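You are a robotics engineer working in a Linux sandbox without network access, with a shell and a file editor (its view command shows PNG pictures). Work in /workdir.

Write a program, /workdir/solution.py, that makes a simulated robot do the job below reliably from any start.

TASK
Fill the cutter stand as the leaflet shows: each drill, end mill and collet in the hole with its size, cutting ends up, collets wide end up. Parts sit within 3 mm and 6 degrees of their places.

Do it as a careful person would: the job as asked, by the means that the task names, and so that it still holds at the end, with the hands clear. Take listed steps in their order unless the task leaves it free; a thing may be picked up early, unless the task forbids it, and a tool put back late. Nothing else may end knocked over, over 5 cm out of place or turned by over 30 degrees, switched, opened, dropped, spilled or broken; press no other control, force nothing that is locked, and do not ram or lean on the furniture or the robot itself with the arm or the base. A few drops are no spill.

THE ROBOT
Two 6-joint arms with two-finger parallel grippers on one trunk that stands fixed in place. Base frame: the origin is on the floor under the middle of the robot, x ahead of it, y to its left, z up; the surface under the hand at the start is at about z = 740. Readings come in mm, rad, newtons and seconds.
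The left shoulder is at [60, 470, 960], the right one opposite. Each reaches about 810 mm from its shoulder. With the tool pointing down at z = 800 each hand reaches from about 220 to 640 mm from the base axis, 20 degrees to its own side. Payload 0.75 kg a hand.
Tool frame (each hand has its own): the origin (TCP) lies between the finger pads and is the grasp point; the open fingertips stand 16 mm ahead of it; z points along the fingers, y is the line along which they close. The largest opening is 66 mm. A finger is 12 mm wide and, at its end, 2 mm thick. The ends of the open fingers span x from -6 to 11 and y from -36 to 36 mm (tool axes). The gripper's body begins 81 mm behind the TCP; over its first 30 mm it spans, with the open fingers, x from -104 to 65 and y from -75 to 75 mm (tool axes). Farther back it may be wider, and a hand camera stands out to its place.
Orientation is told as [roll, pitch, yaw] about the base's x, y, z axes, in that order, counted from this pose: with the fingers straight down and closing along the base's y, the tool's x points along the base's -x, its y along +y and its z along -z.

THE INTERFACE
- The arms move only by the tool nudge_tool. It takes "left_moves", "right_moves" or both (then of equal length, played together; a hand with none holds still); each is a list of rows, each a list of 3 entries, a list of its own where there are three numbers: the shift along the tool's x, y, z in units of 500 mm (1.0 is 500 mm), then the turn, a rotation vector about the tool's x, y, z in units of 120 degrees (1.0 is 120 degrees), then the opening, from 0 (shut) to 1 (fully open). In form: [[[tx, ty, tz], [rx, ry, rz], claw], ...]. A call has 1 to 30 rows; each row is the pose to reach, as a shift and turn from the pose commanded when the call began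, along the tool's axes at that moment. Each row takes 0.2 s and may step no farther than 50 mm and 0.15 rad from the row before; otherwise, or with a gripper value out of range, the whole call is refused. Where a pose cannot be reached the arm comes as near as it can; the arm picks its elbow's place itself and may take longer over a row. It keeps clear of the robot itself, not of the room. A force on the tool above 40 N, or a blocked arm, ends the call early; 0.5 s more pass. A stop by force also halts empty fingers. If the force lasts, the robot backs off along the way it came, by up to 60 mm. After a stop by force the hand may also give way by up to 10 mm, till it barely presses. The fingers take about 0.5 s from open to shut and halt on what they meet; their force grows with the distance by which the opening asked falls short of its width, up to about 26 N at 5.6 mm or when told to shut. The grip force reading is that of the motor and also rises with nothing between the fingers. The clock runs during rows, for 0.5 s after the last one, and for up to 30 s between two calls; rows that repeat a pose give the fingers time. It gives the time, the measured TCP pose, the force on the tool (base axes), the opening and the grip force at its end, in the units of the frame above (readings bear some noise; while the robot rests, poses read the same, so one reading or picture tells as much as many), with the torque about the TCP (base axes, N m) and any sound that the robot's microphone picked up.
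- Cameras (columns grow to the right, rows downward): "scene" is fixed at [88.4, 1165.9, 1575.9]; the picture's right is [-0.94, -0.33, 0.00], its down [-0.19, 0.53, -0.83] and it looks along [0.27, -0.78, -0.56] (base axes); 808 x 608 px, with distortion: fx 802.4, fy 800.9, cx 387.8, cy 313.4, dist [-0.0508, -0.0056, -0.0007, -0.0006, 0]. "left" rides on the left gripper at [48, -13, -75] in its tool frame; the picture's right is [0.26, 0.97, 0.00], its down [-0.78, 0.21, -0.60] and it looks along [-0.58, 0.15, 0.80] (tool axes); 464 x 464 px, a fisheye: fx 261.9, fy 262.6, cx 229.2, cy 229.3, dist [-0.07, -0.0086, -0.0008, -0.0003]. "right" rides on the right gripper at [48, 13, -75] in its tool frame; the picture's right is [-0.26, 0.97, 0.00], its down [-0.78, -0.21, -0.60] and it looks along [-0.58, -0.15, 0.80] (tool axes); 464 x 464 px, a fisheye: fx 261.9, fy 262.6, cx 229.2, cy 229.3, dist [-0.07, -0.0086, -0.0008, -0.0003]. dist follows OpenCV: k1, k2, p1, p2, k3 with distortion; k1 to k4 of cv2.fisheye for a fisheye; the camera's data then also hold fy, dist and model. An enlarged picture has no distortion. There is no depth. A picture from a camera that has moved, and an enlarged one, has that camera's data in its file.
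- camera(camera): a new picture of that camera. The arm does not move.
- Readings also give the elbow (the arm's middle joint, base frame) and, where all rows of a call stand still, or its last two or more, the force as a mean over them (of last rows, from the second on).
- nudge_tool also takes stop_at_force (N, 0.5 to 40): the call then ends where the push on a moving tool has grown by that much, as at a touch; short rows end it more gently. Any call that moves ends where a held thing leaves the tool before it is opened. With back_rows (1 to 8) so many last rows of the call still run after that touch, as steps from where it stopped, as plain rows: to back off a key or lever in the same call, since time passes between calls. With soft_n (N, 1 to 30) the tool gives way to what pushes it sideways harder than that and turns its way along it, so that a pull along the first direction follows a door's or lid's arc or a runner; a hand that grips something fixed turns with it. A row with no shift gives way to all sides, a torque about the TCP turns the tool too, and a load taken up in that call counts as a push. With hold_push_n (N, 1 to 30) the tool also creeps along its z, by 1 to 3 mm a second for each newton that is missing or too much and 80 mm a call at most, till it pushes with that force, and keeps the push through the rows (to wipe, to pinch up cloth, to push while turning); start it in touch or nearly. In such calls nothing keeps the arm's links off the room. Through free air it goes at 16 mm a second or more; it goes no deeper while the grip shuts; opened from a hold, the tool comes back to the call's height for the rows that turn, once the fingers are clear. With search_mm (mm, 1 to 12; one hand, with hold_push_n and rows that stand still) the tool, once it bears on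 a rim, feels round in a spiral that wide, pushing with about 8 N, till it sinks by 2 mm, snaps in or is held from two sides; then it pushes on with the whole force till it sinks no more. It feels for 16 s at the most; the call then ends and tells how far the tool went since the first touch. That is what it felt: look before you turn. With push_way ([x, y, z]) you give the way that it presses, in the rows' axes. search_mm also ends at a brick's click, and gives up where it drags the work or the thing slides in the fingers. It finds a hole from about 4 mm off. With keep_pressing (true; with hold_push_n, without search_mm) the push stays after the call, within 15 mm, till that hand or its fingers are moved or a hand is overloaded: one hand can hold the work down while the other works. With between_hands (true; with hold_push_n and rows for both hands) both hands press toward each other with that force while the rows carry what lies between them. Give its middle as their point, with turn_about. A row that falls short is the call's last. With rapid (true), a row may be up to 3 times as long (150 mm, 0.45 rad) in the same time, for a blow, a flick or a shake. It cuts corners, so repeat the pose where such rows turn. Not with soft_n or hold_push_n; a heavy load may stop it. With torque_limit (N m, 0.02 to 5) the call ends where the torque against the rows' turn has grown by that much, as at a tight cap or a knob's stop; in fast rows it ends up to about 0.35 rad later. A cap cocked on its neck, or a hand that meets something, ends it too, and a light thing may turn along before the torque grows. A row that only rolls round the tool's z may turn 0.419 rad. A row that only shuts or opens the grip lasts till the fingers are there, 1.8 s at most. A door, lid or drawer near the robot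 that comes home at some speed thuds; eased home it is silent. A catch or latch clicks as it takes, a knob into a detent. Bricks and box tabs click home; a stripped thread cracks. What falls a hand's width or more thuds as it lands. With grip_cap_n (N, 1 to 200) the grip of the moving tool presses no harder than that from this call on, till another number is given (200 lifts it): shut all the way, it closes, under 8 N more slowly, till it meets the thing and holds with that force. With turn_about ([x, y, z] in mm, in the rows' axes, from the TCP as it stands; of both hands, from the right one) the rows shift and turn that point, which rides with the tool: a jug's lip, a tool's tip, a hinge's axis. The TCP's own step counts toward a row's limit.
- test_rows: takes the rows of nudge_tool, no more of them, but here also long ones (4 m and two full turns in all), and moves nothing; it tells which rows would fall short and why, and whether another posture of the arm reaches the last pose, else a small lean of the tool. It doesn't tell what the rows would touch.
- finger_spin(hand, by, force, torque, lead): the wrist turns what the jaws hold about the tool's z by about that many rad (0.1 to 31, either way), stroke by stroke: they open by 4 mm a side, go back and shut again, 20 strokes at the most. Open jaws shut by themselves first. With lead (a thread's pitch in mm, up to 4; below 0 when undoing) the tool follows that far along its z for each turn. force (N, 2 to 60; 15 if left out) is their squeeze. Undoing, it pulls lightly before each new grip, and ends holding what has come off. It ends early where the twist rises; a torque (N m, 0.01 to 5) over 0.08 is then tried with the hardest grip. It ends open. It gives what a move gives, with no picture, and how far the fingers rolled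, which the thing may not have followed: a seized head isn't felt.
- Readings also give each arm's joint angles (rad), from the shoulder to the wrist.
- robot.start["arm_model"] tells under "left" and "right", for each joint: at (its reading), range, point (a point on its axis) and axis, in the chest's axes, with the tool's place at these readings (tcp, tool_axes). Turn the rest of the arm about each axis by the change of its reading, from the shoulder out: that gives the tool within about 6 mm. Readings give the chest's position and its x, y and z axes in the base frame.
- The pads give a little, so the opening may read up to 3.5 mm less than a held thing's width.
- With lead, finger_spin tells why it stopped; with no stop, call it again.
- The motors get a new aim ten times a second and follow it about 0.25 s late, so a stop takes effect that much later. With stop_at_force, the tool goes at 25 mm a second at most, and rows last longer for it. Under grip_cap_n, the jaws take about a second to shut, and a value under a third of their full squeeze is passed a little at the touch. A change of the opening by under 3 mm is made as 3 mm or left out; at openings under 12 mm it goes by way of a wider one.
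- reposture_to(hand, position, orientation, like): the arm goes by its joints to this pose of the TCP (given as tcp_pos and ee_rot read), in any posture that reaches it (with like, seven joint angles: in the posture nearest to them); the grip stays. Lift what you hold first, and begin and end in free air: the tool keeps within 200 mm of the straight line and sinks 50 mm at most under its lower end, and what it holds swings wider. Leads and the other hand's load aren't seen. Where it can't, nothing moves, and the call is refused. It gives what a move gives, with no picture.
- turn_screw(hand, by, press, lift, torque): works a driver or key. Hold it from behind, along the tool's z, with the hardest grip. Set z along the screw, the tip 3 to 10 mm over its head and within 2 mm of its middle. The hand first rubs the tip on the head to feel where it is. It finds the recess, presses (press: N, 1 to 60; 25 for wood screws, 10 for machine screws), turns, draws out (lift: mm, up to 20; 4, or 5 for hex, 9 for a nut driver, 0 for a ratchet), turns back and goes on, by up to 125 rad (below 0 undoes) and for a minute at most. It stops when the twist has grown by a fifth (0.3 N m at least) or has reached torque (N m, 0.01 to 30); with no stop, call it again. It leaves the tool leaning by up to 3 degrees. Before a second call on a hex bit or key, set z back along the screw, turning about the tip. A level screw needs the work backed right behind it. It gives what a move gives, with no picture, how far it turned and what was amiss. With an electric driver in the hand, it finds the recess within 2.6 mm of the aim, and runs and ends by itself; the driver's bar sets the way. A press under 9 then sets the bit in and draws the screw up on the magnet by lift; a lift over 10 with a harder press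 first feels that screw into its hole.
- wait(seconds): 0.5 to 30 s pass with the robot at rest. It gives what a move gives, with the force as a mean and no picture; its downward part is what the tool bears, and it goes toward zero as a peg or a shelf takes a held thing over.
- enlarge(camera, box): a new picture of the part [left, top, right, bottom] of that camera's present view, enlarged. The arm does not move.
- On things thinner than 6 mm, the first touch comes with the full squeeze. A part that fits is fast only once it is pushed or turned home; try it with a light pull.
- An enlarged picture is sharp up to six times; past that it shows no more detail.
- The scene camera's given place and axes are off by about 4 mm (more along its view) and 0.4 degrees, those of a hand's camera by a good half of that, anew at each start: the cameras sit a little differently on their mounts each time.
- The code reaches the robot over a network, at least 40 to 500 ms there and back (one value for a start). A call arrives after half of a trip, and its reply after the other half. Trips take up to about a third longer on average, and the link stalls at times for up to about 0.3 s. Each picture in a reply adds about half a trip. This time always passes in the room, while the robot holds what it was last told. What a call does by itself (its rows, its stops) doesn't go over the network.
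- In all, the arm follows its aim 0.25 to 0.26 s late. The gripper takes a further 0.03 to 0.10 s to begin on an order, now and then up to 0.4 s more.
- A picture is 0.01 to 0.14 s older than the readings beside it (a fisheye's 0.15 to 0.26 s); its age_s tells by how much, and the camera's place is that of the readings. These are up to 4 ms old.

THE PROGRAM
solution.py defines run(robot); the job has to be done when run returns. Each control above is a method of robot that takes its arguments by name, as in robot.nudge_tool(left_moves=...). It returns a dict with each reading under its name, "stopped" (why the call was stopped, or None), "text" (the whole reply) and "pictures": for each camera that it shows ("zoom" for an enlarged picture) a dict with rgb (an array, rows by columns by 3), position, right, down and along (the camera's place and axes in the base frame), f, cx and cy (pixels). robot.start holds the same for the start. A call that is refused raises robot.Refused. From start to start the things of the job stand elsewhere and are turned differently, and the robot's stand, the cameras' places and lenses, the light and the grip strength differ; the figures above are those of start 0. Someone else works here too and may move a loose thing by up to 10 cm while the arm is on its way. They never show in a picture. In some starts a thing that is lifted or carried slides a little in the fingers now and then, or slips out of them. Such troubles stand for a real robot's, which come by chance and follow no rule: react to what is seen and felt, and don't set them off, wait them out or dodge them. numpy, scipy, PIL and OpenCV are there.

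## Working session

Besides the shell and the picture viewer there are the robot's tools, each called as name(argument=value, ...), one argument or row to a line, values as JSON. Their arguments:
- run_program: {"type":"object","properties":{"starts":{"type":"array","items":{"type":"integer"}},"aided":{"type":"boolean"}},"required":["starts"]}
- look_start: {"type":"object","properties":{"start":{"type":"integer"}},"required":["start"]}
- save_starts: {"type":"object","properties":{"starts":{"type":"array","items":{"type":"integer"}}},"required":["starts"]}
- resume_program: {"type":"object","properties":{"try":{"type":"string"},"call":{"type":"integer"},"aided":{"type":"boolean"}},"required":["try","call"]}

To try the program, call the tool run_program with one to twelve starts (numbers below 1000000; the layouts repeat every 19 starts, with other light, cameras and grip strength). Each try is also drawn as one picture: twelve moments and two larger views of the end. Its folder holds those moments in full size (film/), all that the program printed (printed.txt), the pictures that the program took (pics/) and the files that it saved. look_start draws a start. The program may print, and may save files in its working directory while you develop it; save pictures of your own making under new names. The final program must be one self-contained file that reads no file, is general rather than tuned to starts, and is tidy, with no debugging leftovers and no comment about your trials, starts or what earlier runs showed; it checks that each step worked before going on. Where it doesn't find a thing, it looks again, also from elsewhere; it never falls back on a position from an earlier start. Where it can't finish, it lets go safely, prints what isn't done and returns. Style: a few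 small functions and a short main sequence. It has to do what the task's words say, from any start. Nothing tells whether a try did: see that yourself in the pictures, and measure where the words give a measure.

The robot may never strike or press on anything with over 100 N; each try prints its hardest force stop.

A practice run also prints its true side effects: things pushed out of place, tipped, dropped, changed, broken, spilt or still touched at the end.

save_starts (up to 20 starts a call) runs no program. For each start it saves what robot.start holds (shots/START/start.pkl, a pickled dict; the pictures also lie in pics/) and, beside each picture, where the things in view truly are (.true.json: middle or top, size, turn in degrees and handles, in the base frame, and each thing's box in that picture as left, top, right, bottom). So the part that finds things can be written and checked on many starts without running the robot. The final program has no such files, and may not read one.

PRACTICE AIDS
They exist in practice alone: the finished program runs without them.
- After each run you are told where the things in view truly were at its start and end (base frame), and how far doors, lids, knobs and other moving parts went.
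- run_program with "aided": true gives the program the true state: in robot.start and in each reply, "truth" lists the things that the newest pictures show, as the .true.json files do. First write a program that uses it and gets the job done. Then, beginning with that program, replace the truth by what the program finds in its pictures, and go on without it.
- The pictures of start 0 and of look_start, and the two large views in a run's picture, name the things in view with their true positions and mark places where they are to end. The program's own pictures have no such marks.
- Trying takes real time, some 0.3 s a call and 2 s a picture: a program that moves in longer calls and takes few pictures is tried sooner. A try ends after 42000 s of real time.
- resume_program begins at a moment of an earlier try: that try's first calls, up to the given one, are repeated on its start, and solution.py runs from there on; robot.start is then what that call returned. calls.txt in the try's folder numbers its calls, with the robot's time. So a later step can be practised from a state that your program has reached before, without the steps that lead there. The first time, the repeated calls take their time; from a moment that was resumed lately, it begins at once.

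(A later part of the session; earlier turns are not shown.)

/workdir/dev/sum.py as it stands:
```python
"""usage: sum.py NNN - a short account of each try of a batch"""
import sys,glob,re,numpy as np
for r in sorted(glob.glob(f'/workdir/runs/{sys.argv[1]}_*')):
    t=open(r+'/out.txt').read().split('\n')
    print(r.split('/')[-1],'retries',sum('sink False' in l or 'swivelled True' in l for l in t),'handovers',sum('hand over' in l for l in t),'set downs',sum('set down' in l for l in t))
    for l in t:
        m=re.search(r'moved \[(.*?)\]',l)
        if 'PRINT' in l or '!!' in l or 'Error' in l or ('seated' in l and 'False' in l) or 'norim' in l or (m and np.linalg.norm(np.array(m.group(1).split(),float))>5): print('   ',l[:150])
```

```bash
cd /workdir && python3 dev/sum.py 032 | grep -v "!! stopped\|All parts" | cut -c1-140; awk -F'[][]' '$2>=205 && $2<=275' runs/032_start122/out.txt | cut -c1-170
```

```text
032_start100 retries 0 handovers 6 set downs 2
032_start109 retries 0 handovers 6 set downs 4
    [518] PRINT Trouble: the right arm stopped: stopped in row 7 (right hand): the held thing left the tool; the commanded pose is now the m
    [568]   seated 6 mm collet False [] err [1.4 1.  0. ] dtilt 0
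032_start110 retries 2 handovers 5 set downs 2
    [357]   held r [0.6, 0.66, 0.67, 0.62, 0.57, 0.57] foot moved [-3.2 -0.6  5.1] gap 13.2 err [-1.4  0.2 -0.2] dtilt 1
032_start111 retries 10 handovers 6 set downs 2
032_start112 retries 0 handovers 5 set downs 0
    [472] PRINT Trouble: there is no room to take the 6 mm end mill
032_start113 retries 0 handovers 6 set downs 2
    [539] PRINT Trouble: the left arm stopped: stopped in row 11 (left hand): the held thing left the tool; the commanded pose is now the me
    [574]   seated 6 mm collet False [] err [0.4 0.  0. ] dtilt 0
032_start116 retries 0 handovers 5 set downs 1
032_start117 retries 4 handovers 5 set downs 1
    [469]   held r [0.84, 0.88, 0.87, 0.85, 0.88, 0.87] foot moved [-0.1  0.1  5.3] gap 6.8 err [ 0.9  1.4 -0.7] dtilt 2
    [489]   held l [0.55, 'norim', 0.78, 0.71, 0.71] foot moved [ 1.9 -0.8 -0.3] gap 6.8 err [ 0.2 -0.2 -0.1] dtilt -0
032_start121 retries 1 handovers 6 set downs 2
    [268] PRINT Trouble: the left arm stopped: stopped in row 9 (left hand): the held thing left the tool; the commanded pose is now the mea
    [283] PRINT Trouble: the left arm stopped: stopped in row 9 (left hand): the held thing left the tool; the commanded pose is now the mea
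032_start122 retries 6 handovers 5 set downs 3
    [243]   held l [0.88, 0.88, 0.88, 0.9, 0.88, 0.87] foot moved [-3.9  0.   5.6] gap 11.2
    [243] PRINT Trouble: the 12 mm drill cannot be stood up as it is held
    [285] PRINT Trouble: the 12 mm drill cannot be stood up as it is held
    [567] PRINT Trouble: there is no room to take the 6 mm end mill
032_start125 retries 1 handovers 5 set downs 2
032_start126 retries 0 handovers 6 set downs 3
    [528] PRINT Trouble: the right arm stopped: stopped in row 8 (right hand): the held thing left the tool; the commanded pose is now the m
[209]   held l [0.89, 0.9, 0.9] foot moved [-0.6  0.9 -0.2] gap 5.0 err [ 0.4 -0.2  1.5] dtilt -0
[211]   sink True  [-0.3  0.4 -5.9]
[212]   sink True  [ -0.5   0.3 -10.1]
[213]   swivelled False [0.91] [-0.   0.   0.  -0.1 -0. ]
[214]   sink True  [ -0.2  -0.  -27.1]
[218]   seated 6 mm drill True [0.78] err [0.4 0.  1. ] dtilt 0
[218] take l 12 mm drill [-104.3  318.6   20.3   46.7  318.9   20.3] 70/32/5
[223]   pre [0.72, 0.8]
[226]   gap l 11.2
[232]   held l [0.88, 0.85, 0.85] foot moved [0.2 0.3 0.3] gap 11.2
[235]   sink False stirred [-0.4 -3.7 -1.3]
[243]   held l [0.88, 0.88, 0.88, 0.9, 0.88, 0.87] foot moved [-3.9  0.   5.6] gap 11.2
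[243] PRINT Trouble: the 12 mm drill cannot be stood up as it is held
[245]   set down [-103.7  318.    20.2   47.3  316.9   20.2]
[250] take l 12 mm drill [-103.7  318.    20.2   47.3  316.9   20.2] 70/32/5
[254]   pre [0.77, 0.8]
[257]   gap l 10.9
[263]   held l [0.9, 0.87, 0.87] foot moved [-0.   0.9  0. ] gap 11.2
[266]   sink False stirred [ 1.1 -3.9 -1.6]
[274]   held l [0.89, 0.88, 0.88, 0.9, 0.88, 0.88] foot moved [-2.7 -0.5  3.3] gap 11.2
```

```bash
cd /workdir && ls && ls dev src runs | head -150 && wc -l dev/core.py solution.py && cat dev/sol_spy.py
```

```text
dev
pics
runs
shots
solution.py
src
src_023
src_029
start0
v
dev:
__pycache__
base.py
build.py
core.py
core015.py
e1.py
e2.py
e3.py
e4.py
e5.py
e_.py
ed.py
exp.py
exp_all.py
exp_drills.py
exp_search.py
f1.py
f2.py
f3.py
f4.py
f5.py
fit1.py
fit2.py
fit3.py
geo.py
glyphs.json
held.pkl
held.py
l6.py
loc.py
mksnaps.py
mont.py
rec.py
ref4.pkl
ref4b.pkl
replay.py
shots.py
show.py
sol_spy.py
spy.py
sum.py
surv.pkl
t1.py
t10.py
t11.py
t12.py
t13.py
t14.py
t15.py
t16.py
t17.py
t18.py
t19.py
t2.py
t20.py
t21.py
t22.py
t23.py
t24.py
t25.py
t26.py
t27.py
t28.py
t29.py
t3.py
t30.py
t31.py
t32.py
t33.py
t34.py
t35.py
t36.py
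t37.py
t38.py
t39.py
t4.py
t40.py
t41.py
t42.py
t43.py
t44.py
t45.py
t46.py
t47.py
t48.py
t49.py
t5.py
t50.py
t51.py
t52.py
t53.py
t54.py
t55.py
t56.py
t57.py
t58.py
t6.py
t60.py
t61.py
t62.py
t63.py
t64.py
t65.py
t66.py
t7.py
t8.py
t9.py
trk.py

runs:
002_start4
003_start6
003_start9
004_start8
004_start9
005_start5
006_start9
007_start9
008_start9
009_start9
010_start9
011_start0
011_start1
012_start14
012_start2
012_start3
012_start31
012_start5
012_start7
013_start5
014_start0
014_start4
015_start0
015_start14
015_start4
015_start7
016_start4
017_start4
018_start4
019_start4
020_start4
021_start4
022_start4
023_start20
023_start21
023_start23
023_start24
023_start25
023_start27
 1754 dev/core.py
    3 solution.py
 1757 total
import sys; sys.path.insert(0,'/workdir/dev')
from spy import spy
run=spy()
```

```bash
cd /workdir && sed -n 1,420p dev/core.py
```

```text
"""Fill the cutter stand as its leaflet shows: drills, then end mills, then collets.

Lengths are in mm. Places are told in the stand's frame: its origin is under the stand's middle,
on the mat, with x toward the drills' row, y toward the small sizes and z up.
"""
import contextlib
import copy
import functools
from dataclasses import dataclass

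import cv2
import numpy as np
from scipy.optimize import least_squares
from scipy.spatial.transform import Rotation

MAX_OPENING = 66.0
MAT_HEIGHT = 754.0

# The parts, named by kind and size, and the stand's holes
DRILL, MILL, COLLET = "drill", "end mill", "collet"
HOLES = {**{(DRILL, 6 + i): np.array([57.0, 111 - 37 * i, 50]) for i in range(7)},
         **{(MILL, 6 + 2 * i): np.array([7.0, 105 - 42 * i, 36]) for i in range(6)},
         **{(COLLET, 6 + 2 * i): np.array([-43.0, 105 - 42 * i, 22]) for i in range(6)}}
HOLE_DEPTH = {DRILL: 30.5, MILL: 20.5, COLLET: 14.0}
LENGTHS = dict(zip(HOLES, [93, 109, 117, 125, 133, 142, 151, 57, 63, 72, 83, 87, 92] + [34] * 6))
COLLET_RADIUS = 13.0
COLLET_RINGS = [(0, 9.3), (23, 12.5), (27, 13), (34, 10.3)]  # its edges: height and radius
COLLET_TAPER = np.radians(8)
LABEL_OFFSET = np.array([-23.0, 0, 0])

# The board and what is fixed to it, as boxes (lowest corner, highest corner)
MAT = np.array([[-190, -405, -14], [130, 407, 0]], float)
STEPS = np.array([[[x, -135, 0], [x + 50, 135, top]] for x, top in ((-75, 22), (-25, 36), (25, 50))], float)
RAILS = {DRILL: np.array([[[x - 5, 162, 0], [x + 5, 405, 18]] for x in (-62.5, -2.5)]),
         MILL: np.array([[[x - 5, -399, 0], [x + 5, -167, 18]] for x in (21.5, 57.5)])}
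GROOVES = np.r_[178 + 35 * np.arange(7), -183 - 40 * np.arange(6)]  # where, along y, the rails are notched
TRAYS = np.array([[[x - 18, -372, 0], [x + 18, -179, 7]] for x in (-129, -64)], float)
CLEATS = np.array([[[-20, y - 5, 0], [20, y + 5, 10]] for y in (-141, 141)]
                  + [[[-86, y - 20, 0], [-76, y + 20, 10]] for y in (-75, 75)], float)
WOOD = np.vstack([STEPS, *RAILS.values(), TRAYS, CLEATS])

# The plinth that bears the arms, in the robot's base frame
PLINTH = np.array([[[-400, -700, 0], [176, 700, 830]]], float)
GLYPHS = {  # the digits printed on the stand: 28 rows of 20 bits, two to the millimetre
    "0": "000000000001f0007fe00ffe00fff01f0f83e0783e0783c0783c07c3c03c3c03c3c03c"
         "3c03c3c03c3c03c3c03c3c03c3c0783e0781e0781f0f80fff00ffe007fc000f0000000",
    "1": "00000000000060003f0007f001ff003ff003cf0030f0000f0000f0000f0000f0000f00"
         "00f0000f0000f0000f0000f0000f0000f0000f0000f001fff83fffc3fffc3fffc00000",
    "2": "000000000001f8007fe00fff01fff83f0f83e07c3c07c0007c0007c00078000f8001f8"
         "003f0007e001fc001f8007e0007c000f8001f0003e0003fff83fffc3fffc3fffc00000",
    "4": "0000000000000f0001f0003f0007f0007f000ff001ff001df0038f0078f0070f00e0f0"
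         "1e0f01c0f0380f0780f07fffe7ffff7ffff7ffff000f8000f0000f0000f0000f000000",
    "6": "000000000000f8003fe007ff00fff01f0f81e0783e0003c0003c0003c7c03dff03fff0"
         "3fff83e07c3c07c3c03c3c03c3c03c3c03c1e07c1f0f80fff807ff003fe000f0000000",
    "7": "00000000003fffc3fffc3fffc3fffc0007c00078000f0000f0001e0003e0003c0007c0"
         "0078000f0000f0001f0001e0003e0003c0003c0003c0003c0003c0007c0007c0000000",
    "8": "000000000001f000ffe01fff03f3f83e0f83c0783c0783c0783c0781e0f00ffe007fc0"
         "0ffe01f3f03c0787c07c7803c7803c7803c7c07c3c0783f1f81fff00ffe001f0000000",
    "9": "000000000001f000ffc01ffe03fff03f1f07c0f87c0787c07c7c07c7c07c7c07c3e0fc"
         "3fffc1fffc0fffc03c3c0003800078000783c0f03e1f01fff01ffc00ffc001e0000000",
}


# ---------------------------------------------------------------- geometry

EX, EY, EZ = np.eye(3)


def unit(v):
    return v / np.linalg.norm(v, axis=-1, keepdims=True)


def turn(axis, angle=1.0):
    """Rotation matrices for one or many rotation vectors axis * angle."""
    vectors = np.asarray(angle, float)[..., None] * axis
    return Rotation.from_rotvec(vectors.reshape(-1, 3)).as_matrix().reshape(vectors.shape + (3,))


def turn_of(R):
    return Rotation.from_matrix(R).as_rotvec()


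def pose(R, p):
    R, p = np.asarray(R, float), np.asarray(p, float)
    T = np.zeros(np.broadcast_shapes(R.shape[:-2], p.shape[:-1]) + (4, 4))
    T[..., :3, :3], T[..., :3, 3], T[..., 3, 3] = R, p, 1
    return T


def inverse(T):
    return np.linalg.inv(T)


def apply(T, points):
    """Points carried by a pose; many poses give one set of points each."""
    points = np.asarray(points, float)
    if points.ndim == 1:
        return T[..., :3, :3] @ points + T[..., :3, 3]
    return points @ np.swapaxes(T[..., :3, :3], -1, -2) + T[..., None, :3, 3]


def shifted(T, by):
    return pose(T[..., :3, :3], T[..., :3, 3] + by)


def drawn_back(T, by):
    return shifted(T, -by * T[..., :3, 2])


def between(A, B, share):
    """Poses on the straight way from A to B."""
    R = turn(turn_of(B[:3, :3] @ A[:3, :3].T), share) @ A[:3, :3]
    return pose(R, A[:3, 3] + np.asarray(share)[..., None] * (B[:3, 3] - A[:3, 3]))


def facing(yaw, tilt, roll=0.0):
    """Tool axes (degrees): fingers down, rolled, tilted toward the heading yaw."""
    yaw, tilt, roll = np.radians(np.broadcast_arrays(yaw, tilt, roll))
    return turn(EZ, yaw) @ turn(EY, -tilt) @ turn(EZ, roll) @ np.diag([-1.0, 1, -1])


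def best(rated):
    """Of tuples that begin with a rating, the one rated highest."""
    return max(rated, key=lambda entry: entry[0])


def choices(*ranges):
    return [a.ravel() for a in np.meshgrid(*ranges, indexing="ij")]


# ---------------------------------------------------------------- kinematics
# Joints: waist, shoulder and elbow pitch, forearm roll, wrist bend, tool roll.

TOOL_AXES = np.array([[0, 0, 1], [0, 1, 0], [-1, 0, 0.0]])


def link_axes(q):
    upper = turn(EZ, q[..., 0]) @ turn(EY, q[..., 1])
    fore = upper @ turn(EY, q[..., 2])
    rolled = fore @ turn(EX, q[..., 3])
    return upper, fore, rolled, rolled @ turn(EY, q[..., 4]) @ turn(EX, q[..., 5])


def forward(links, q):
    """The tool's pose as seen from the shoulder."""
    upper, fore, _, hand = link_axes(q)
    return pose(hand @ TOOL_AXES,
                links[0] * upper[..., 0] + links[1] * fore[..., 0] + links[2] * hand[..., 0])


def backward(links, T):
    """Joint angles, elbow up; a pose out of reach gives a straight elbow."""
    wrist = T[..., :3, 3] - links[2] * T[..., :3, 2]
    far = np.linalg.norm(wrist, axis=-1)
    elbow = np.arccos(np.clip((far**2 - links[0]**2 - links[1]**2) / (2 * links[0] * links[1]), -1, 1))
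    waist = np.arctan2(wrist[..., 1], wrist[..., 0])
    shoulder = -np.arcsin(wrist[..., 2] / far) - np.arctan2(
        links[1] * np.sin(elbow), links[0] + links[1] * np.cos(elbow))
    fore = turn(EZ, waist) @ turn(EY, shoulder + elbow)
    W = np.swapaxes(fore, -1, -2) @ T[..., :3, :3] @ TOOL_AXES.T
    return np.stack([waist, shoulder, elbow, np.arctan2(W[..., 1, 0], -W[..., 2, 0]),
                     np.arccos(np.clip(W[..., 0, 0], -1, 1)), np.arctan2(W[..., 0, 1], W[..., 0, 2])], -1)


def jacobian(links, q):
    """The shift (m) and the turn about the shoulder that each joint gives the tool, in columns."""
    steps = forward(links, q + 1e-5 * np.eye(6)) @ inverse(forward(links, q))
    return np.c_[steps[:, :3, 3] / 1000, turn_of(steps[:, :3, :3])].T / 1e-5


def weight_torque(q):
    """Roughly what the arm's own weight does to each joint, in N m."""
    upper, fore, rolled, hand = link_axes(q)
    m3 = 0.9 * (90 * hand[..., 0] + 15 * hand[..., 2])
    m2 = m3 + 420 * fore[..., 0]
    m1 = m2 + 686 * upper[..., 0]
    pairs = [(m1, EZ), (m1, upper[..., 1]), (m2, upper[..., 1]),
             (m3, fore[..., 0]), (m3, rolled[..., 1]), (m3, hand[..., 0])]
    return np.stack([(np.cross(m, -9.81e-3 * EZ) * axis).sum(-1) for m, axis in pairs], -1)


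def joint_room(q):
    """How far (rad) the joints stay from their limits, a straight elbow or wrist, and too low a forearm."""
    low = np.array([-1.55, -2.9, 0.2, -2.9, 0.25, -2.95])
    high = np.array([1.55, -0.17, 2.8, 2.9, 2.15, 2.95])
    wrist_height = -300 * (np.sin(q[..., 1]) + np.sin(q[..., 1] + q[..., 2]))
    return np.minimum(np.minimum(q - low, high - q).min(-1), (wrist_height + 95) / 150)


# ---------------------------------------------------------------- pictures

def camera_pose(picture):
    axes = np.array([picture["right"], picture["down"], picture["along"]]).T
    return pose(Rotation.from_matrix(axes).as_matrix(), picture["position"])


class View:
    """A picture with its lens and the place of its camera."""

    def __init__(self, picture, place):
        self.lens, self.place = picture, place
        self.q = self.tool = self.opening = self.tint = None  # set for a hand's camera
        self.rgb = picture["rgb"].astype(np.float32)
        self.centre = np.array([picture["cx"], picture["cy"]])
        self.focal = np.array([picture["f"], picture.get("fy", picture["f"])])

    def told_in(self, frame):
        """The same view, with places told in another frame."""
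        view = copy.copy(self)
        view.place, view.tool = inverse(frame) @ self.place, inverse(frame) @ self.tool
        return view

    def pixels(self, points):
        return project(self.lens, apply(inverse(self.place), points))

    def rays(self, pixels):
        """Unit directions, in the camera's axes, of a hand camera's pixels."""
        xy = (pixels - self.centre) / self.focal
        if self.lens.get("model") == "fisheye":
            xy = cv2.fisheye.undistortPoints(xy.reshape(-1, 1, 2), np.eye(3), np.array(self.lens["dist"]))
            xy = xy.reshape(pixels.shape)
        return unit(np.concatenate([xy, np.ones_like(xy[..., :1])], -1))

    def sample(self, points, image=None):
        """The picture's values at a 2-d array of points in the room."""
        uv = self.pixels(points).astype(np.float32)
        return cv2.remap(self.rgb if image is None else image, uv[..., 0], uv[..., 1], cv2.INTER_LINEAR)

    def shows(self, points, border=4):
        uv, size = self.pixels(points), np.array(self.rgb.shape[1::-1])
        inside = ((uv > border) & (uv < size - 1 - border)).all(-1)
        if self.lens.get("model") == "fisheye":
            inside &= np.linalg.norm(uv - self.centre, axis=-1) < 0.53 * size[0]
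        return inside

    def sees(self, points):
        """Whether points are in a hand camera's picture and not behind the fingers."""
        eye = apply(inverse(self.tool), self.place[:3, 3])
        ray = apply(inverse(self.tool), points) - eye
        at_tips = eye + ray * (16 - eye[2]) / np.maximum(ray[..., 2:], 1e-3)
        between_fingers = (np.abs(at_tips[..., 1]) < self.opening / 2 - 3) & (at_tips[..., 0] > -70)
        return self.shows(points) & ((at_tips[..., 0] > 12) | between_fingers)


def project(lens, points):
    """Pixels of points given in the camera's axes."""
    xy, depth = points[..., :2], points[..., 2:]
    k = lens.get("dist")
    if lens.get("model") == "fisheye":
        r = np.linalg.norm(xy, axis=-1, keepdims=True) + 1e-9
        a = np.minimum(np.arctan2(r, depth), 1.5)
        xy = xy / r * a * (1 + k[0] * a**2 + k[1] * a**4 + k[2] * a**6 + k[3] * a**8)
    else:
        xy = np.clip(xy / np.maximum(depth, 1e-3), -1.8, 1.8)
        if k is not None:
            r2 = (xy**2).sum(-1, keepdims=True)
            xy = xy * (1 + k[0] * r2 + k[1] * r2**2)
    return xy * [lens["f"], lens.get("fy", lens["f"])] + [lens["cx"], lens["cy"]]


def patch(centre, rows, columns, step):
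    """A level grid of points as seen from above: rows run toward -x, columns toward -y."""
    x, y = np.meshgrid((rows / 2 - 0.5 - np.arange(rows)) * step,
                       (columns / 2 - 0.5 - np.arange(columns)) * step, indexing="ij")
    return np.dstack([x, y, 0 * x]) + centre


def vertex(a, b, c):
    """Where the parabola through three evenly spaced values peaks, from the middle one."""
    return np.clip(0.5 * (a - c) / np.minimum(a - 2 * b + c, -1e-9), -1, 1)


def best_match(image, template):
    """The template's shift from the image's middle (pixels, up and left) and its score."""
    score = np.nan_to_num(cv2.matchTemplate(image, template, cv2.TM_CCOEFF_NORMED))
    i, j = np.unravel_index(score[1:-1, 1:-1].argmax(), np.array(score.shape) - 2) + np.array([1, 1])
    found = np.array([i + vertex(*score[i - 1:i + 2, j]), j + vertex(*score[i, j - 1:j + 2])])
    return (np.array(score.shape) - 1) / 2 - found, score[i, j]


@functools.cache
def label_image(size, blur):
    text = str(size)
    ink = np.zeros((32, 10 + 20 * len(text)), np.float32)
    for i, digit in enumerate(text):
        rows = [f"{int(GLYPHS[digit][k:k + 5], 16):020b}" for k in range(0, 140, 5)]
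        left = 5 + 19.2 * i + 0.4 * (len(text) - 1)
        ink += cv2.warpAffine(np.array([list(map(int, r)) for r in rows], np.float32),
                              np.float32([[1, 0, left], [0, 1, 2]]), ink.shape[::-1])
    return cv2.GaussianBlur(1 - ink, (0, 0), blur)


def find_labels(view, reach):
    """The stand's size labels, sought within reach (mm): their places and where they appear."""
    red, pairs = np.ascontiguousarray(view.rgb[..., 0]), []
    for (_, size), hole in HOLES.items():
        place = hole + LABEL_OFFSET
        blur = 1.6 * np.linalg.norm(view.place[:3, 3] - place) / view.focal[0]
        template = label_image(size, round(float(np.clip(blur, 1, 2.4)), 1))
        if view.shows(place, 12) and unit(view.place[:3, 3] - place)[2] > 0.3:
            grid = patch(place, *(np.array(template.shape) + 4 * round(reach)), 0.5)
            shift, score = best_match(view.sample(grid, red), template)
            if score > 0.72:
                pairs.append((place, place + np.append(shift / 2, 0)))
    if not pairs:
        return np.zeros((0, 3)), np.zeros((0, 3))
    places, seen = np.array(pairs).transpose(1, 0, 2)
    shift = seen - places
    allowed = 0.8 + 0.004 * reach * np.linalg.norm(places[:, None] - places, axis=2)
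    agree = np.linalg.norm(shift[:, None] - shift, axis=2) < allowed
    keep = agree[agree.sum(1).argmax()]
    return places[keep], seen[keep]


# ---------------------------------------------------------------- finding the board

def greenness(rgb):
    """About 1 on the mat, 0 on grey things and -1 on wood."""
    return (rgb[..., 1] - rgb[..., 0]) / (rgb[..., 1] + rgb[..., 0] + 12) / 0.14


def within(points, boxes, margin=0.0):
    """Whether points lie over any of the boxes."""
    xy, boxes = points[..., None, :2], np.reshape(boxes, (-1, 2, 3))
    return ((xy > boxes[:, 0, :2] - margin) & (xy < boxes[:, 1, :2] + margin)).all(-1).any(-1)


def find_board(views):
    """A score and the stand's rough pose in the views' frame, from the mat's outline and the wood on it."""
    step, top = 5.0, STEPS[1, 1, 2]
    room = patch([520, 50, MAT_HEIGHT], 340, 380, step)
    low, high = (np.array([greenness(view.sample(grid)) * view.shows(grid) for view in views]) for grid in (room, room + top * EZ))
    green, wood = np.float32(low.max(0) > 0.45), np.float32(high.min(0) < -0.45)
    matches = []
    for yaw in np.radians(np.arange(-45, 46, 1.5)):
        grid = patch([0, 0, 0], 181, 201, step) @ turn(EZ, yaw)
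        mat = within(grid, MAT) & ~within(grid, WOOD)
        score = (cv2.matchTemplate(green, np.float32(mat * 2 - 1), cv2.TM_CCORR)
                 + cv2.matchTemplate(wood, np.float32(within(grid, STEPS)), cv2.TM_CCORR)) / mat.sum()
        i, j = np.unravel_index(score.argmax(), score.shape)
        matches.append((score[i, j], pose(turn(EZ, yaw), room[i + 90, j + 100])))
    return best(matches)


# ---------------------------------------------------------------- parts and free room

class Trouble(Exception):
    """A step did not work; it may be tried again after a new look."""


@dataclass(eq=False)
class Part:
    kind: str
    size: int
    ends: np.ndarray = None  # middles of its foot and its top; None while its place is not known
    seated: bool = False
    first_place: np.ndarray = None  # its ends when it was first taken
    lost_at: np.ndarray = None  # x and y of its middle when it last went missing

    def __str__(self):
        return f"{self.size} mm {self.kind}"

    @property
    def hole(self):
        return HOLES[self.kind, self.size]

    @property
    def length(self):
        return LENGTHS[self.kind, self.size]

    @property
    def radius(self):
        return COLLET_RADIUS if self.kind == COLLET else self.size / 2

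    @property
    def stance(self):
        """1 on its foot, -1 on its head, 0 on its side."""
        return int(axis_of(self.ends)[2] / 0.9)

    def lying(self, foot, axis):
        return np.array([foot, foot + self.length * axis])

    def lose(self):
        self.lost_at, self.ends, self.seated = self.ends.mean(0)[:2], None, False

    def home(self):
        return self.lying(self.hole - HOLE_DEPTH[self.kind] * EZ, EZ)


def axis_of(ends):
    return unit(ends[1] - ends[0])


@functools.cache
def hand_balls(sign, opening):
    """Balls (x, y, z, radius) that fill the fingers, the body, the cameras and the wrist."""
    balls = []
    for back in (1.5, 4, 7, 11, 16, 22, 29, 38, 49, 62, 78):
        half, r = 5.0 + 0.3 * back, min(1.0 + 0.21 * back, 14)
        for x in np.linspace(r - half, half - r, 4 if back < 12 else 3 if back < 30 else 2):
            balls += [(x, side * (opening / 2 + 0.05 * back + r), 16 - back, r) for side in (-1, 1)]
    balls += [(x, y, -90, 14) for x in (-27, -5, 17) for y in np.linspace(-63, 63, 7)]
    balls += [(53, -13 * sign, -82, 17), (35, -13 * sign, -92, 14)]
    balls += [(x, y, -117, 27) for x in (-55, -76, -97) for y in (-14, 14)]
    return np.array(balls + [(0, 0, z, 42) for z in (-130, -165, -200)], float)


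def rod_balls(ends, radius):
    count = int(np.linalg.norm(ends[1] - ends[0]) / max(radius, 5)) + 1
    inset = radius * axis_of(ends)
    return np.c_[np.linspace(ends[0] + inset, ends[1] - inset, count), np.full(count, radius)]


def box_distance(points, boxes):
    p = points[..., None, :]
    return np.linalg.norm(np.maximum(np.maximum(boxes[:, 0] - p, p - boxes[:, 1]), 0), axis=-1).min(-1)


def rod_distance(points, ends, radius):
    offset, axis = points - ends.mean(0), axis_of(ends)
```

```bash
cd /workdir && sed -n 420,860p dev/core.py
```

```text
    offset, axis = points - ends.mean(0), axis_of(ends)
    along = offset @ axis
    across = np.sqrt(np.maximum((offset**2).sum(-1) - along**2, 0))
    return np.hypot(np.maximum(np.abs(along) - np.linalg.norm(ends[1] - ends[0]) / 2, 0),
                    np.maximum(across - radius, 0))


def ball_gap(points, radii, balls):
    return (np.linalg.norm(points[..., None, :] - balls[:, :3], axis=-1) - balls[:, 3]).min(-1) - radii


def floor_under(points):
    """The height of the mat, or of the wood on it, under some points."""
    return np.max([within(points, box) * box[1, 2] for box in WOOD], axis=0)


def scenery_distance(p):
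    """How far points are from the table, the board and the leaflet behind it."""
    leaflet = np.maximum.reduce([0.9 * (138 + 0.48 * (p[..., 2] + 14) - p[..., 0]),
                                 np.abs(p[..., 1]) - 240, p[..., 2] - 290])
    return np.minimum.reduce([p[..., 2] - MAT[0, 2], box_distance(p, np.vstack([WOOD, [MAT]])), leaflet])


# ---------------------------------------------------------------- finding loose parts

def chroma(rgb):
    return np.log((rgb[..., 1:] + 4) / (rgb[..., :2] + 4))


def mat_tint(rgb, known):
    """The mat's chroma in a picture that shows enough of it."""
    mat = (greenness(rgb) > 0.45) & (rgb[..., 1] > 60) & (rgb[..., 1] < 245)
    return np.median(chroma(rgb[mat]), 0) if known is None or mat.mean() > 0.1 else known


def metal(view, points):
    """How much points look like steel, and like gold, rather than like the mat, wood or their shade."""
    rgb = cv2.GaussianBlur(view.sample(points), (0, 0), 0.6)
    tint = chroma(rgb) - view.tint
    grey = tint @ [-2.48, 3.57]
    pale_wood = (rgb[..., 0] > 205) & (tint[..., 1] < -0.03)
    return np.float32(np.clip((grey - 0.3) / 0.35, 0, 1) * ~pale_wood), np.float32(np.clip(-2 * grey - 1, 0, 1))


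def at_height(view, points, z):
    """Where the lines of sight through some points reach another height."""
    eye = view.place[:3, 3]
    return eye + (points - eye) * (eye[2] - z) / (eye[2] - points[..., 2:])


def peaks_of(score, least, apart):
    """The places of a map's peaks, the highest first."""
    peaks = np.argwhere((score == cv2.dilate(score, np.ones((apart, apart)))) & (score > least))
    return peaks[np.argsort(-score[tuple(peaks.T)])]


def find_bores(view, middle, reach, step):
    """Collet tops within reach of a point, in its level: each one's middle, bore and score."""
    count = int(21 / step) | 1
    radius = np.linalg.norm(patch([0, 0, 0], count, count, step), axis=2)
    grid = patch(middle, *[count + 2 * int(reach / step)] * 2, step)
    red = cv2.morphologyEx(view.sample(grid)[..., 0], cv2.MORPH_CLOSE, np.ones([int(1 / step) | 1] * 2))
    steel, top = metal(view, grid)[0], np.float32(radius < 9.3)

    def mean(image, weights):
        return cv2.matchTemplate(np.float32(image), weights / weights.sum(), cv2.TM_CCORR)

    seen, bores, scores = mean(view.sees(grid), top) > 0.999, np.arange(4, 18), []
    for bore in bores:
        ring = np.float32(1 / (1 + np.exp((bore / 2 + 0.1 - radius) / (0.6 * step))))
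        fits = seen & (mean(steel, ring * top) > 0.45) & (mean(red, 1 - ring) < 0.72 * mean(red, ring * top) - 3)
        scores.append(np.where(fits, cv2.matchTemplate(red, ring, cv2.TM_CCOEFF_NORMED, mask=top), 0))
    found, scores = [], np.array(scores)
    bores = bores + 1.6 * (1 - unit(view.place[:3, 3] - middle)[2]) ** 2  # a slanting view makes a bore look narrow
    for i, j in peaks_of(scores.max(0), 0.7, count):
        k = scores[1:-1, i, j].argmax() + 1
        found.append((grid[i + count // 2, j + count // 2], bores[k] + vertex(*scores[k - 1:k + 2, i, j]), scores[k, i, j]))
    return found


def slit_depth(view, middle, bore):
    """How strongly eight slits show in a collet's end; only the wide end has them."""
    angles = np.radians(np.arange(0, 360, 2.0))
    ring = middle + np.linspace(min(bore / 2 + 0.8, 8.7), 9.0, 5)[:, None, None] * (turn(EZ, angles) @ EX)
    shade = np.log(view.sample(ring).mean((0, 2)) + 10)
    return np.abs((shade * np.exp(8j * angles)).mean())


def find_lumps(view, middle, reach):
    """Points on lumps of steel, of about a collet's size, on the board within reach of a point."""
    grid = patch(middle, reach, reach, 2.0)
    steel = metal(view, grid)[0] * view.sees(grid) * within(at_height(view, grid, 0), MAT)
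    return [grid[i, j] for i, j in peaks_of(cv2.GaussianBlur(steel, (0, 0), 4), 0.3, 11)]


def collet_edges(eye, ends):
    """Lines along which a collet shows edges from the side: its rings, its outline and its slits."""
    axis = axis_of(ends)
    rings = np.array([rim_points(eye, ends + height * axis, radius, np.linspace(-85, 85, 13))
                      for height, radius in COLLET_RINGS])
    return np.vstack([rings, np.linspace(rings[0], rings[1], 13, axis=1)[[0, 4, 6, 8, 12]]])


def edge_field(rgb):
    """Each pixel's edge as a complex number of length up to 1, at twice the angle of its normal."""
    rows, columns = np.gradient(cv2.GaussianBlur(rgb, (0, 0), 0.8), axis=(0, 1))
    field = ((rows + 1j * columns) ** 2).sum(2)
    return field / (np.abs(field) + 30)


def pieces(lines):
    """The middles (row, column) of the pieces of some lines in a picture, and weights that pick out edges along them."""
    middles = np.round((lines[:, 1:] + lines[:, :-1]) / 2).astype(int).reshape(-1, 2)
    return middles, -(unit(np.diff(lines, axis=1)) @ [1, -1j]).ravel() ** 2 / len(middles)


def fallen_collet(middle, heading):
    return middle + np.outer([-17, 17], turn(EZ, np.radians(heading)) @ turn(EY, -COLLET_TAPER) @ EX)


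def find_fallen(view, middle, reach, step):
    """The best match for a collet that lies on its side within reach of a point, in its level: score and ends."""
    rim, span = int(26 / step), 2 * int(reach / step) + 1
    grid = patch(middle, span + 2 * rim, span + 2 * rim, step)
    field = edge_field(view.sample(grid)) * view.sees(grid)
    steely = cv2.blur(metal(view, grid)[0], [int(18 / step)] * 2)[rim:-rim, rim:-rim] > 0.2
    matches = []
    for heading in np.arange(0, 360, 12 * step):
        ends = fallen_collet(middle, heading)
        lines = (middle - at_height(view, collet_edges(view.place[:3, 3], ends), middle[2]))[..., :2] / step
        places, weights = pieces(lines)
        places = np.clip(places + rim, 0, 2 * rim)
        score = sum((field[i:i + span, j:j + span] * weight).real for (i, j), weight in zip(places, weights)) * steely
        i, j = np.unravel_index(score.argmax(), score.shape)
        matches.append((score[i, j], ends - middle + grid[i + rim, j + rim]))
    return best(matches)


@dataclass
class Bar:
    """What looks like a lying cutter; its ends are the foot and the tip."""
    ends: np.ndarray
    width: float
    gold: bool
    whole: bool


def trace_bar(view, middle, axis):
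    """Follow a bar of metal from a point on it to both its ends."""
    along, across = np.arange(-160, 160, 0.5), np.arange(-12, 12.1, 0.5)
    for _ in range(3):
        side = np.cross(EZ, axis)
        strip = middle + along[:, None, None] * axis + across[:, None] * side
        seen = view.sees(strip) & within(at_height(view, strip, 0), MAT, -2)
        steel, gold = metal(view, strip) * seen
        filled = steel + gold
        on = np.uint8(filled[:, np.abs(across) < 2.6].mean(1) > 0.3)
        runs = cv2.connectedComponents(cv2.morphologyEx(on[:, None], cv2.MORPH_CLOSE, np.ones((9, 1))))[1][:, 0]
        run = np.flatnonzero((runs == runs[len(along) // 2]) & (runs > 0))
        if len(run) < 50:
            return None
        width = np.median(filled[run].sum(1)) / 2
        weights = filled[run] * (np.abs(across) < width / 2 + 3) + 1e-3
        slope, offset = np.polyfit(along[run], weights @ across / weights.sum(1), 1, w=weights.sum(1))
        ends = middle + along[run[[0, -1]], None] * (axis + slope * side) + offset * side
        middle, axis = ends.mean(0), axis_of(ends)
    shade = np.log(view.sample(strip)[run][:, np.abs(across) < 0.4 * width, 0] + 20)
    rough = [shade[rows].std(0).mean() + 3 * gold[run][rows].mean() for rows in (slice(8, 48), slice(-48, -8))]
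    around = seen[max(run[0] - 6, 0):run[-1] + 7, np.abs(across) < width / 2 + 1]
    return Bar(ends if rough[0] < rough[1] else ends[::-1], width, gold[run].sum() > 0.15 * filled[run].sum(), around.all())


def find_bars(view, middle, reach):
    """The bars of metal on the board within reach of a point, in its level."""
    grid = patch(middle, reach, reach, 2.0)
    filled = sum(metal(view, grid)) * view.sees(grid) * within(at_height(view, grid, 0), MAT, -4)
    axes, ridges = turn(EZ, np.radians(np.arange(0, 180, 6))) @ EX, []
    for axis in axes:
        along, across = (np.abs(patch([0, 0, 0], 25, 25, 2.0) @ a) for a in (axis, np.cross(EZ, axis)))
        bands = [np.float32((along < 18) & (np.abs(across - offset) < 2)) for offset in (0, 13)]
        ridges.append(cv2.filter2D(filled, -1, bands[0] / bands[0].sum() - 2 * bands[1] / bands[1].sum()))
    bars, ridges = [], np.array(ridges)
    for i, j in peaks_of(ridges.max(0), 0.45, 7):
        if all(rod_distance(grid[i, j], bar.ends, bar.width / 2) > 3 for bar in bars):
            bar = trace_bar(view, grid[i, j], axes[ridges[:, i, j].argmax()])
            if bar and all(np.linalg.norm((bar.ends - b.ends).mean(0)) > 6 for b in bars):
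                bars.append(bar)
    return bars


# ---------------------------------------------------------------- an arm

# Spread of an arm's errors: shoulder shift and turn, joint zeros, joint flex, camera shift and turn.
ERROR_SPREAD = np.array([20, 20, 5, 0.004, 0.004, 0.05] + [1e-6, 0.02, 0.02, 0.04, 0.04, 0.04]
                        + [1e-6, 0.001, 0.002, 0.006, 0.006, 0.006] + [2.5, 2.5, 3.5, 0.004, 0.004, 0.004])
# How a joint trails its command: by its load (rad per N m), by friction (rad, and more under load), by chance.
SAG = np.array([0, 2.55, 2.45, 12.5, 6.7, 0]) / 1000
FRICTION = np.array([5.3, 3.2, 3.2, 3.6, 3.1, 4.5]) / 1000
FRICTION_BY_LOAD = 0.0011
JITTER = np.array([1.8, 2.2, 3.4, 4.5, 3.0, 4.5]) / 1000


class Arm:
    """One arm with its camera. Poses are true ones in the stand's frame, by a model fitted on the labels."""

    def __init__(self, robot, side, parts):
        self.robot, self.side, self.parts, self.reply = robot, side, parts, robot.start
        self.sign = 1 if side == "left" else -1
        model = robot.start["arm_model"][side]
        points = np.array([model["point"][i] for i in (1, 3, 5)] + [model["tcp"]])
        self.links = np.linalg.norm(np.diff(points, axis=0), axis=1)
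        self.shoulder = pose(np.eye(3), points[0] + np.round(robot.start["chest position"]))
        self.base = np.eye(4)
        self.errors = np.zeros(len(ERROR_SPREAD))
        self.mount, self.tint, self.sightings = None, None, []
        self.opening, self.friction, self.doubt = MAX_OPENING, FRICTION, np.eye(12) * 0.001**2
        self.guess_command()
        self.other, self.stops = None, []  # the other arm, and the poses at which this one was stopped
        self.held, self.grasp = None, None  # the part in the fingers and its ends in the tool's frame

    # What the readings mean

    def reading(self, name):
        return self.reply[f"{self.side}_{name}"]

    def read_pose(self):
        R = Rotation.from_euler("xyz", self.reading("ee_rot")).as_matrix()
        return pose(R @ facing(0, 0), self.reading("tcp_pos"))

    def joints(self):
        return backward(self.links, inverse(self.shoulder) @ self.read_pose())

    def root(self, errors):
        return self.base @ self.shoulder @ pose(turn(errors[3:6]), errors[:3])

    def tool(self, q=None, errors=None):
        """Where the tool truly is at these joint readings."""
        q = self.joints() if q is None else q
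        e = self.errors if errors is None else errors
        return self.root(e) @ forward(self.links, q + e[6:12] + e[12:18] * weight_torque(q))

    def inward(self, T):
        """The level direction from a pose to the shoulder."""
        return unit((self.root(self.errors) - T)[:3, 3] * [1, 1, 0])

    def eye(self, errors=None):
        """The camera's pose in the tool's frame."""
        e = self.errors if errors is None else errors
        return self.mount @ pose(turn(e[21:24]), e[18:21])

    def solve(self, T):
        """The joint readings at which the tool truly has this pose."""
        q = backward(self.links, inverse(self.root(self.errors)) @ T) - self.errors[6:12]
        return q - self.errors[12:18] * weight_torque(q)

    def refit(self):
        """Fit the arm's errors to all labels that its camera has seen."""
        q = np.array([s[0] for s in self.sightings])
        which = np.concatenate([[i] * len(s[1]) for i, s in enumerate(self.sightings)])
        places, rays = (np.vstack([s[k] for s in self.sightings]) for k in (1, 2))

        def misfit(x):
            errors = x * ERROR_SPREAD
            cameras = inverse(self.tool(q, errors) @ self.eye(errors))[which]
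            miss = np.cross(rays, apply(cameras, places[:, None])[:, 0]).ravel() / 0.5
            return np.append(miss / (1 + miss**2 / 4) ** 0.25, x)

        self.errors = least_squares(misfit, self.errors / ERROR_SPREAD, method="lm", xtol=1e-4).x * ERROR_SPREAD

    # Looking

    def look(self):
        """A picture from the hand at rest."""
        self.reply = self.robot.wait(seconds=0.5)
        return self.view_of(self.robot.camera(camera=self.side)["pictures"][self.side])

    def zoom(self, points, least=80):
        """An enlarged picture of some points in the room."""
        lens = self.robot.start["pictures"][self.side]
        uv = project(lens, apply(inverse(self.tool() @ self.eye()), points))
        half = np.clip(np.ptp(uv, axis=0).max() / 2, least / 2, 150)
        middle = np.clip((uv.min(0) + uv.max(0)) / 2, half, np.array(lens["rgb"].shape[1::-1]) - half)
        box = [int(v) for v in (*(middle - half), *(middle + half))]
        return self.view_of(self.robot.enlarge(camera=self.side, box=box)["pictures"]["zoom"])

    def view_of(self, picture):
        if self.mount is None:
            self.mount = inverse(self.read_pose()) @ camera_pose(picture)
        q = backward(self.links, inverse(self.shoulder) @ camera_pose(picture) @ inverse(self.mount))
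        view = View(picture, self.tool(q) @ self.eye())
        self.tint = mat_tint(view.rgb, self.tint)
        view.q, view.tool, view.opening, view.tint = q, self.tool(q), self.reading("finger_gap"), self.tint
        return view

    def learn(self, view, reaches=(3,), least=3):
        """Improve the model with the labels in a view; tells whether there were enough."""
        known, errors = self.sightings, self.errors
        for reach in reaches:
            places, seen = find_labels(view, reach)
            if len(places) < least:
                self.sightings, self.errors = known, errors
                break
            self.sightings = known + [(view.q, places, unit(apply(inverse(view.place), seen)))]
            self.refit()
            view.tool, view.place = self.tool(view.q), self.tool(view.q) @ self.eye()
        return self.sightings is not known

    # Free room

    def balls(self, opening=None):
        hand = hand_balls(self.sign, round(self.opening if opening is None else opening))
        return hand if self.held is None else np.vstack([hand, rod_balls(self.grasp, self.held.radius)])

    def obstacles(self, but=None):
        """The parts that lie or stand about, as rods; a lost one might be standing in its hole."""
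        return [(p.home() if p.ends is None else p.ends, p.radius) for p in self.parts
                if (p.ends is not None or p.lost_at is not None) and p not in (but, self.held, self.other.held)]

    def clearance(self, T, balls, but=None):
        """The least gap between balls that ride on the poses T and the scenery, the plinth and the parts."""
        p = apply(T, balls[:, :3])
        gaps = [scenery_distance(p), box_distance(apply(self.shoulder @ inverse(self.root(self.errors)), p), PLINTH)]
        gaps += [rod_distance(p, *rod) for rod in self.obstacles(but)]
        return (np.min(gaps, axis=0) - balls[:, 3]).min(-1)

    def gap_to_other(self, T, balls):
        theirs, place = self.other.balls(), self.other.tool()
        if np.linalg.norm(T[..., :3, 3] - place[:3, 3], axis=-1).min() > 450:
            return np.full(T.shape[:-2], np.inf)
        theirs = np.c_[apply(place, theirs[:, :3]), theirs[:, 3]]
        return ball_gap(apply(T, balls[:, :3]), balls[:, 3], theirs).min(-1)

    def leeway(self, q):
        T, balls = self.tool(q), self.balls()
        return np.minimum(self.clearance(T, balls), self.gap_to_other(T, balls))

    def is_free(self, start, end, margin):
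        """Whether the way by the joints keeps the margin, or near its ends nearly as much room as they have."""
        far = np.linalg.norm(np.diff(self.tool(np.array([start, end]))[:, :3, 3], axis=0))
        far += 150 * np.abs(end - start).max()
        share = np.linspace(0, 1, int(far / 20) + 4)
        gaps = self.leeway(start + share[:, None] * (end - start))
        needed = np.minimum(gaps[0] - 1 + 0.08 * far * share, gaps[-1] - 1 + 0.08 * far * (1 - share))
        return (gaps >= np.minimum(needed, margin)).all()

    def route(self, T, margin):
        """The shortest free way to a pose, as joint readings, by way of raised poses where need be; or None."""
        def raised(T):
            q = self.solve(np.array([shifted(T, up * EZ + far * self.inward(T)) for up, far in (
                (0, 0), (50, 0), (50, 20), (40, 70), (110, 30), (100, 140), (190, 80), (230, 170))]))
            return [q[0], *q[1:][(joint_room(q[1:]) > 0) & (self.leeway(q[1:]) > margin)]]

        outs, ins = raised(self.tool()), raised(T)
        free_outs = [q for q in outs if q is outs[0] or self.is_free(outs[0], q, margin)]
        free_ins = [q for q in ins if q is ins[0] or self.is_free(q, ins[0], margin)]
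        ways = [np.array([outs[0], a, b, ins[0]]) for a in free_outs for b in free_ins]
        ways.sort(key=lambda way: np.linalg.norm(np.diff(way, axis=0), axis=1).sum())
        return next((list(way[1:]) for way in ways if self.is_free(way[1], way[2], margin)), None)

    # Moving

    def aim(self, q, way=0):
        """The command that holds the joints at these readings, or brings them there if they come that way."""
        torque = weight_torque(q)
        return q - SAG * torque + way * (self.friction + FRICTION_BY_LOAD * np.abs(torque))

    def guess_command(self):
        """Take the present command, which is never told, from the readings; later moves will refine it."""
        self.command = self.aim(self.joints())
        spread = jacobian(self.links, self.command) * 0.01
        self.doubt[:6], self.doubt[:, :6] = 0, 0
        self.doubt[:6, :6] = spread @ spread.T

    def send(self, commands):
        """Run rows of joint commands; a call that stops early raises Trouble."""
        for first in range(0, len(commands), 30):
            chunk = np.array(commands[first:first + 30])
            steps = inverse(forward(self.links, self.command)) @ forward(self.links, chunk)
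            rows = [[(T[:3, 3] / 500).tolist(), (np.degrees(turn_of(T[:3, :3])) / 120).tolist(),
                     float(self.opening / MAX_OPENING)] for T in steps]
            try:
                self.reply = self.other.reply = self.robot.nudge_tool(**{f"{self.side}_moves": rows})
            except self.robot.Refused as refusal:
                raise Trouble(f"the {self.side} arm's move was refused: {refusal}") from refusal
            self.command = chunk[-1]
            if self.reply["stopped"] or "out of reach" in self.reply["text"]:
                self.guess_command()
                self.stops.append(self.tool())
                raise Trouble(f"the {self.side} arm stopped: {self.reply['stopped'] or 'out of reach'}")

    def follow(self, path, in_air=True):
        """Bring the joint readings along a path, leading each joint by what its friction holds back."""
        start = here = self.joints()
        if joint_room(np.array(path)).min() < min(-0.12, joint_room(start) - 0.02):
            raise Trouble(f"the {self.side} arm cannot take that way")
        way, commands = np.zeros(6), []
        for q in path:
            moves = np.abs(q - here) > 0.0004
            way = np.where(moves, np.sign(q - here), way)
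            if not commands:
                commands.append(self.aim(here, way))
            here = np.where(moves, q, here)
            commands.append(self.aim(here, way))
        self.send(self.in_small_steps(commands + commands[-1:] * 2 + [self.aim(here)]))
        if in_air:
            self.learn_lag(way * ((here - start) * way > 0.006), self.joints() - here)

    def in_small_steps(self, commands):
        rows = [self.command]
        for q in commands:
            step = inverse(forward(self.links, rows[-1])) @ forward(self.links, q)
            count = max(np.linalg.norm(step[:3, 3]) / 42, np.linalg.norm(turn_of(step[:3, :3])) / 0.125)
            rows += list(np.linspace(rows[-1], q, int(count) + 2)[1:])
        return rows[1:]

    def learn_lag(self, way, missed):
        """Kalman update of the commanded pose and of the joints' friction, from how a move fell out."""
        telling = way != 0
        H = np.c_[inverse(jacobian(self.links, self.command)), -np.diag(way)][telling]
        self.doubt[:6, :6] += np.eye(6) * 0.0001**2
        gain = self.doubt @ H.T @ inverse(H @ self.doubt @ H.T + np.diag(JITTER[telling] ** 2))
        change = gain @ missed[telling]
        self.doubt -= gain @ H @ self.doubt
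        self.friction = self.friction + change[6:]
        self.command = backward(self.links, pose(turn(change[3:6]), 1000 * change[:3]) @ forward(self.links, self.command))

    def swing(self, stops):
        """Go through some joint readings, starting and stopping gently."""
        path = [self.joints()]
        for end in stops:
            start = path[-1]
            poses = forward(self.links, np.linspace(start, end, 9))
            length = np.linalg.norm(np.diff(poses[:, :3, 3], axis=0), axis=1).sum()
            if np.abs(end - start).max() > 0.004:
                count = int(max(length / 26, np.abs(end - start).max() / 0.085)) + 3
                share = 0.5 - 0.5 * np.cos(np.linspace(0, np.pi, count + 1)[1:])
                path += list(start + share[:, None] * (end - start))
        if len(path) > 1:
            self.follow(path[1:])

    def go(self, T, margin=22.0):
```

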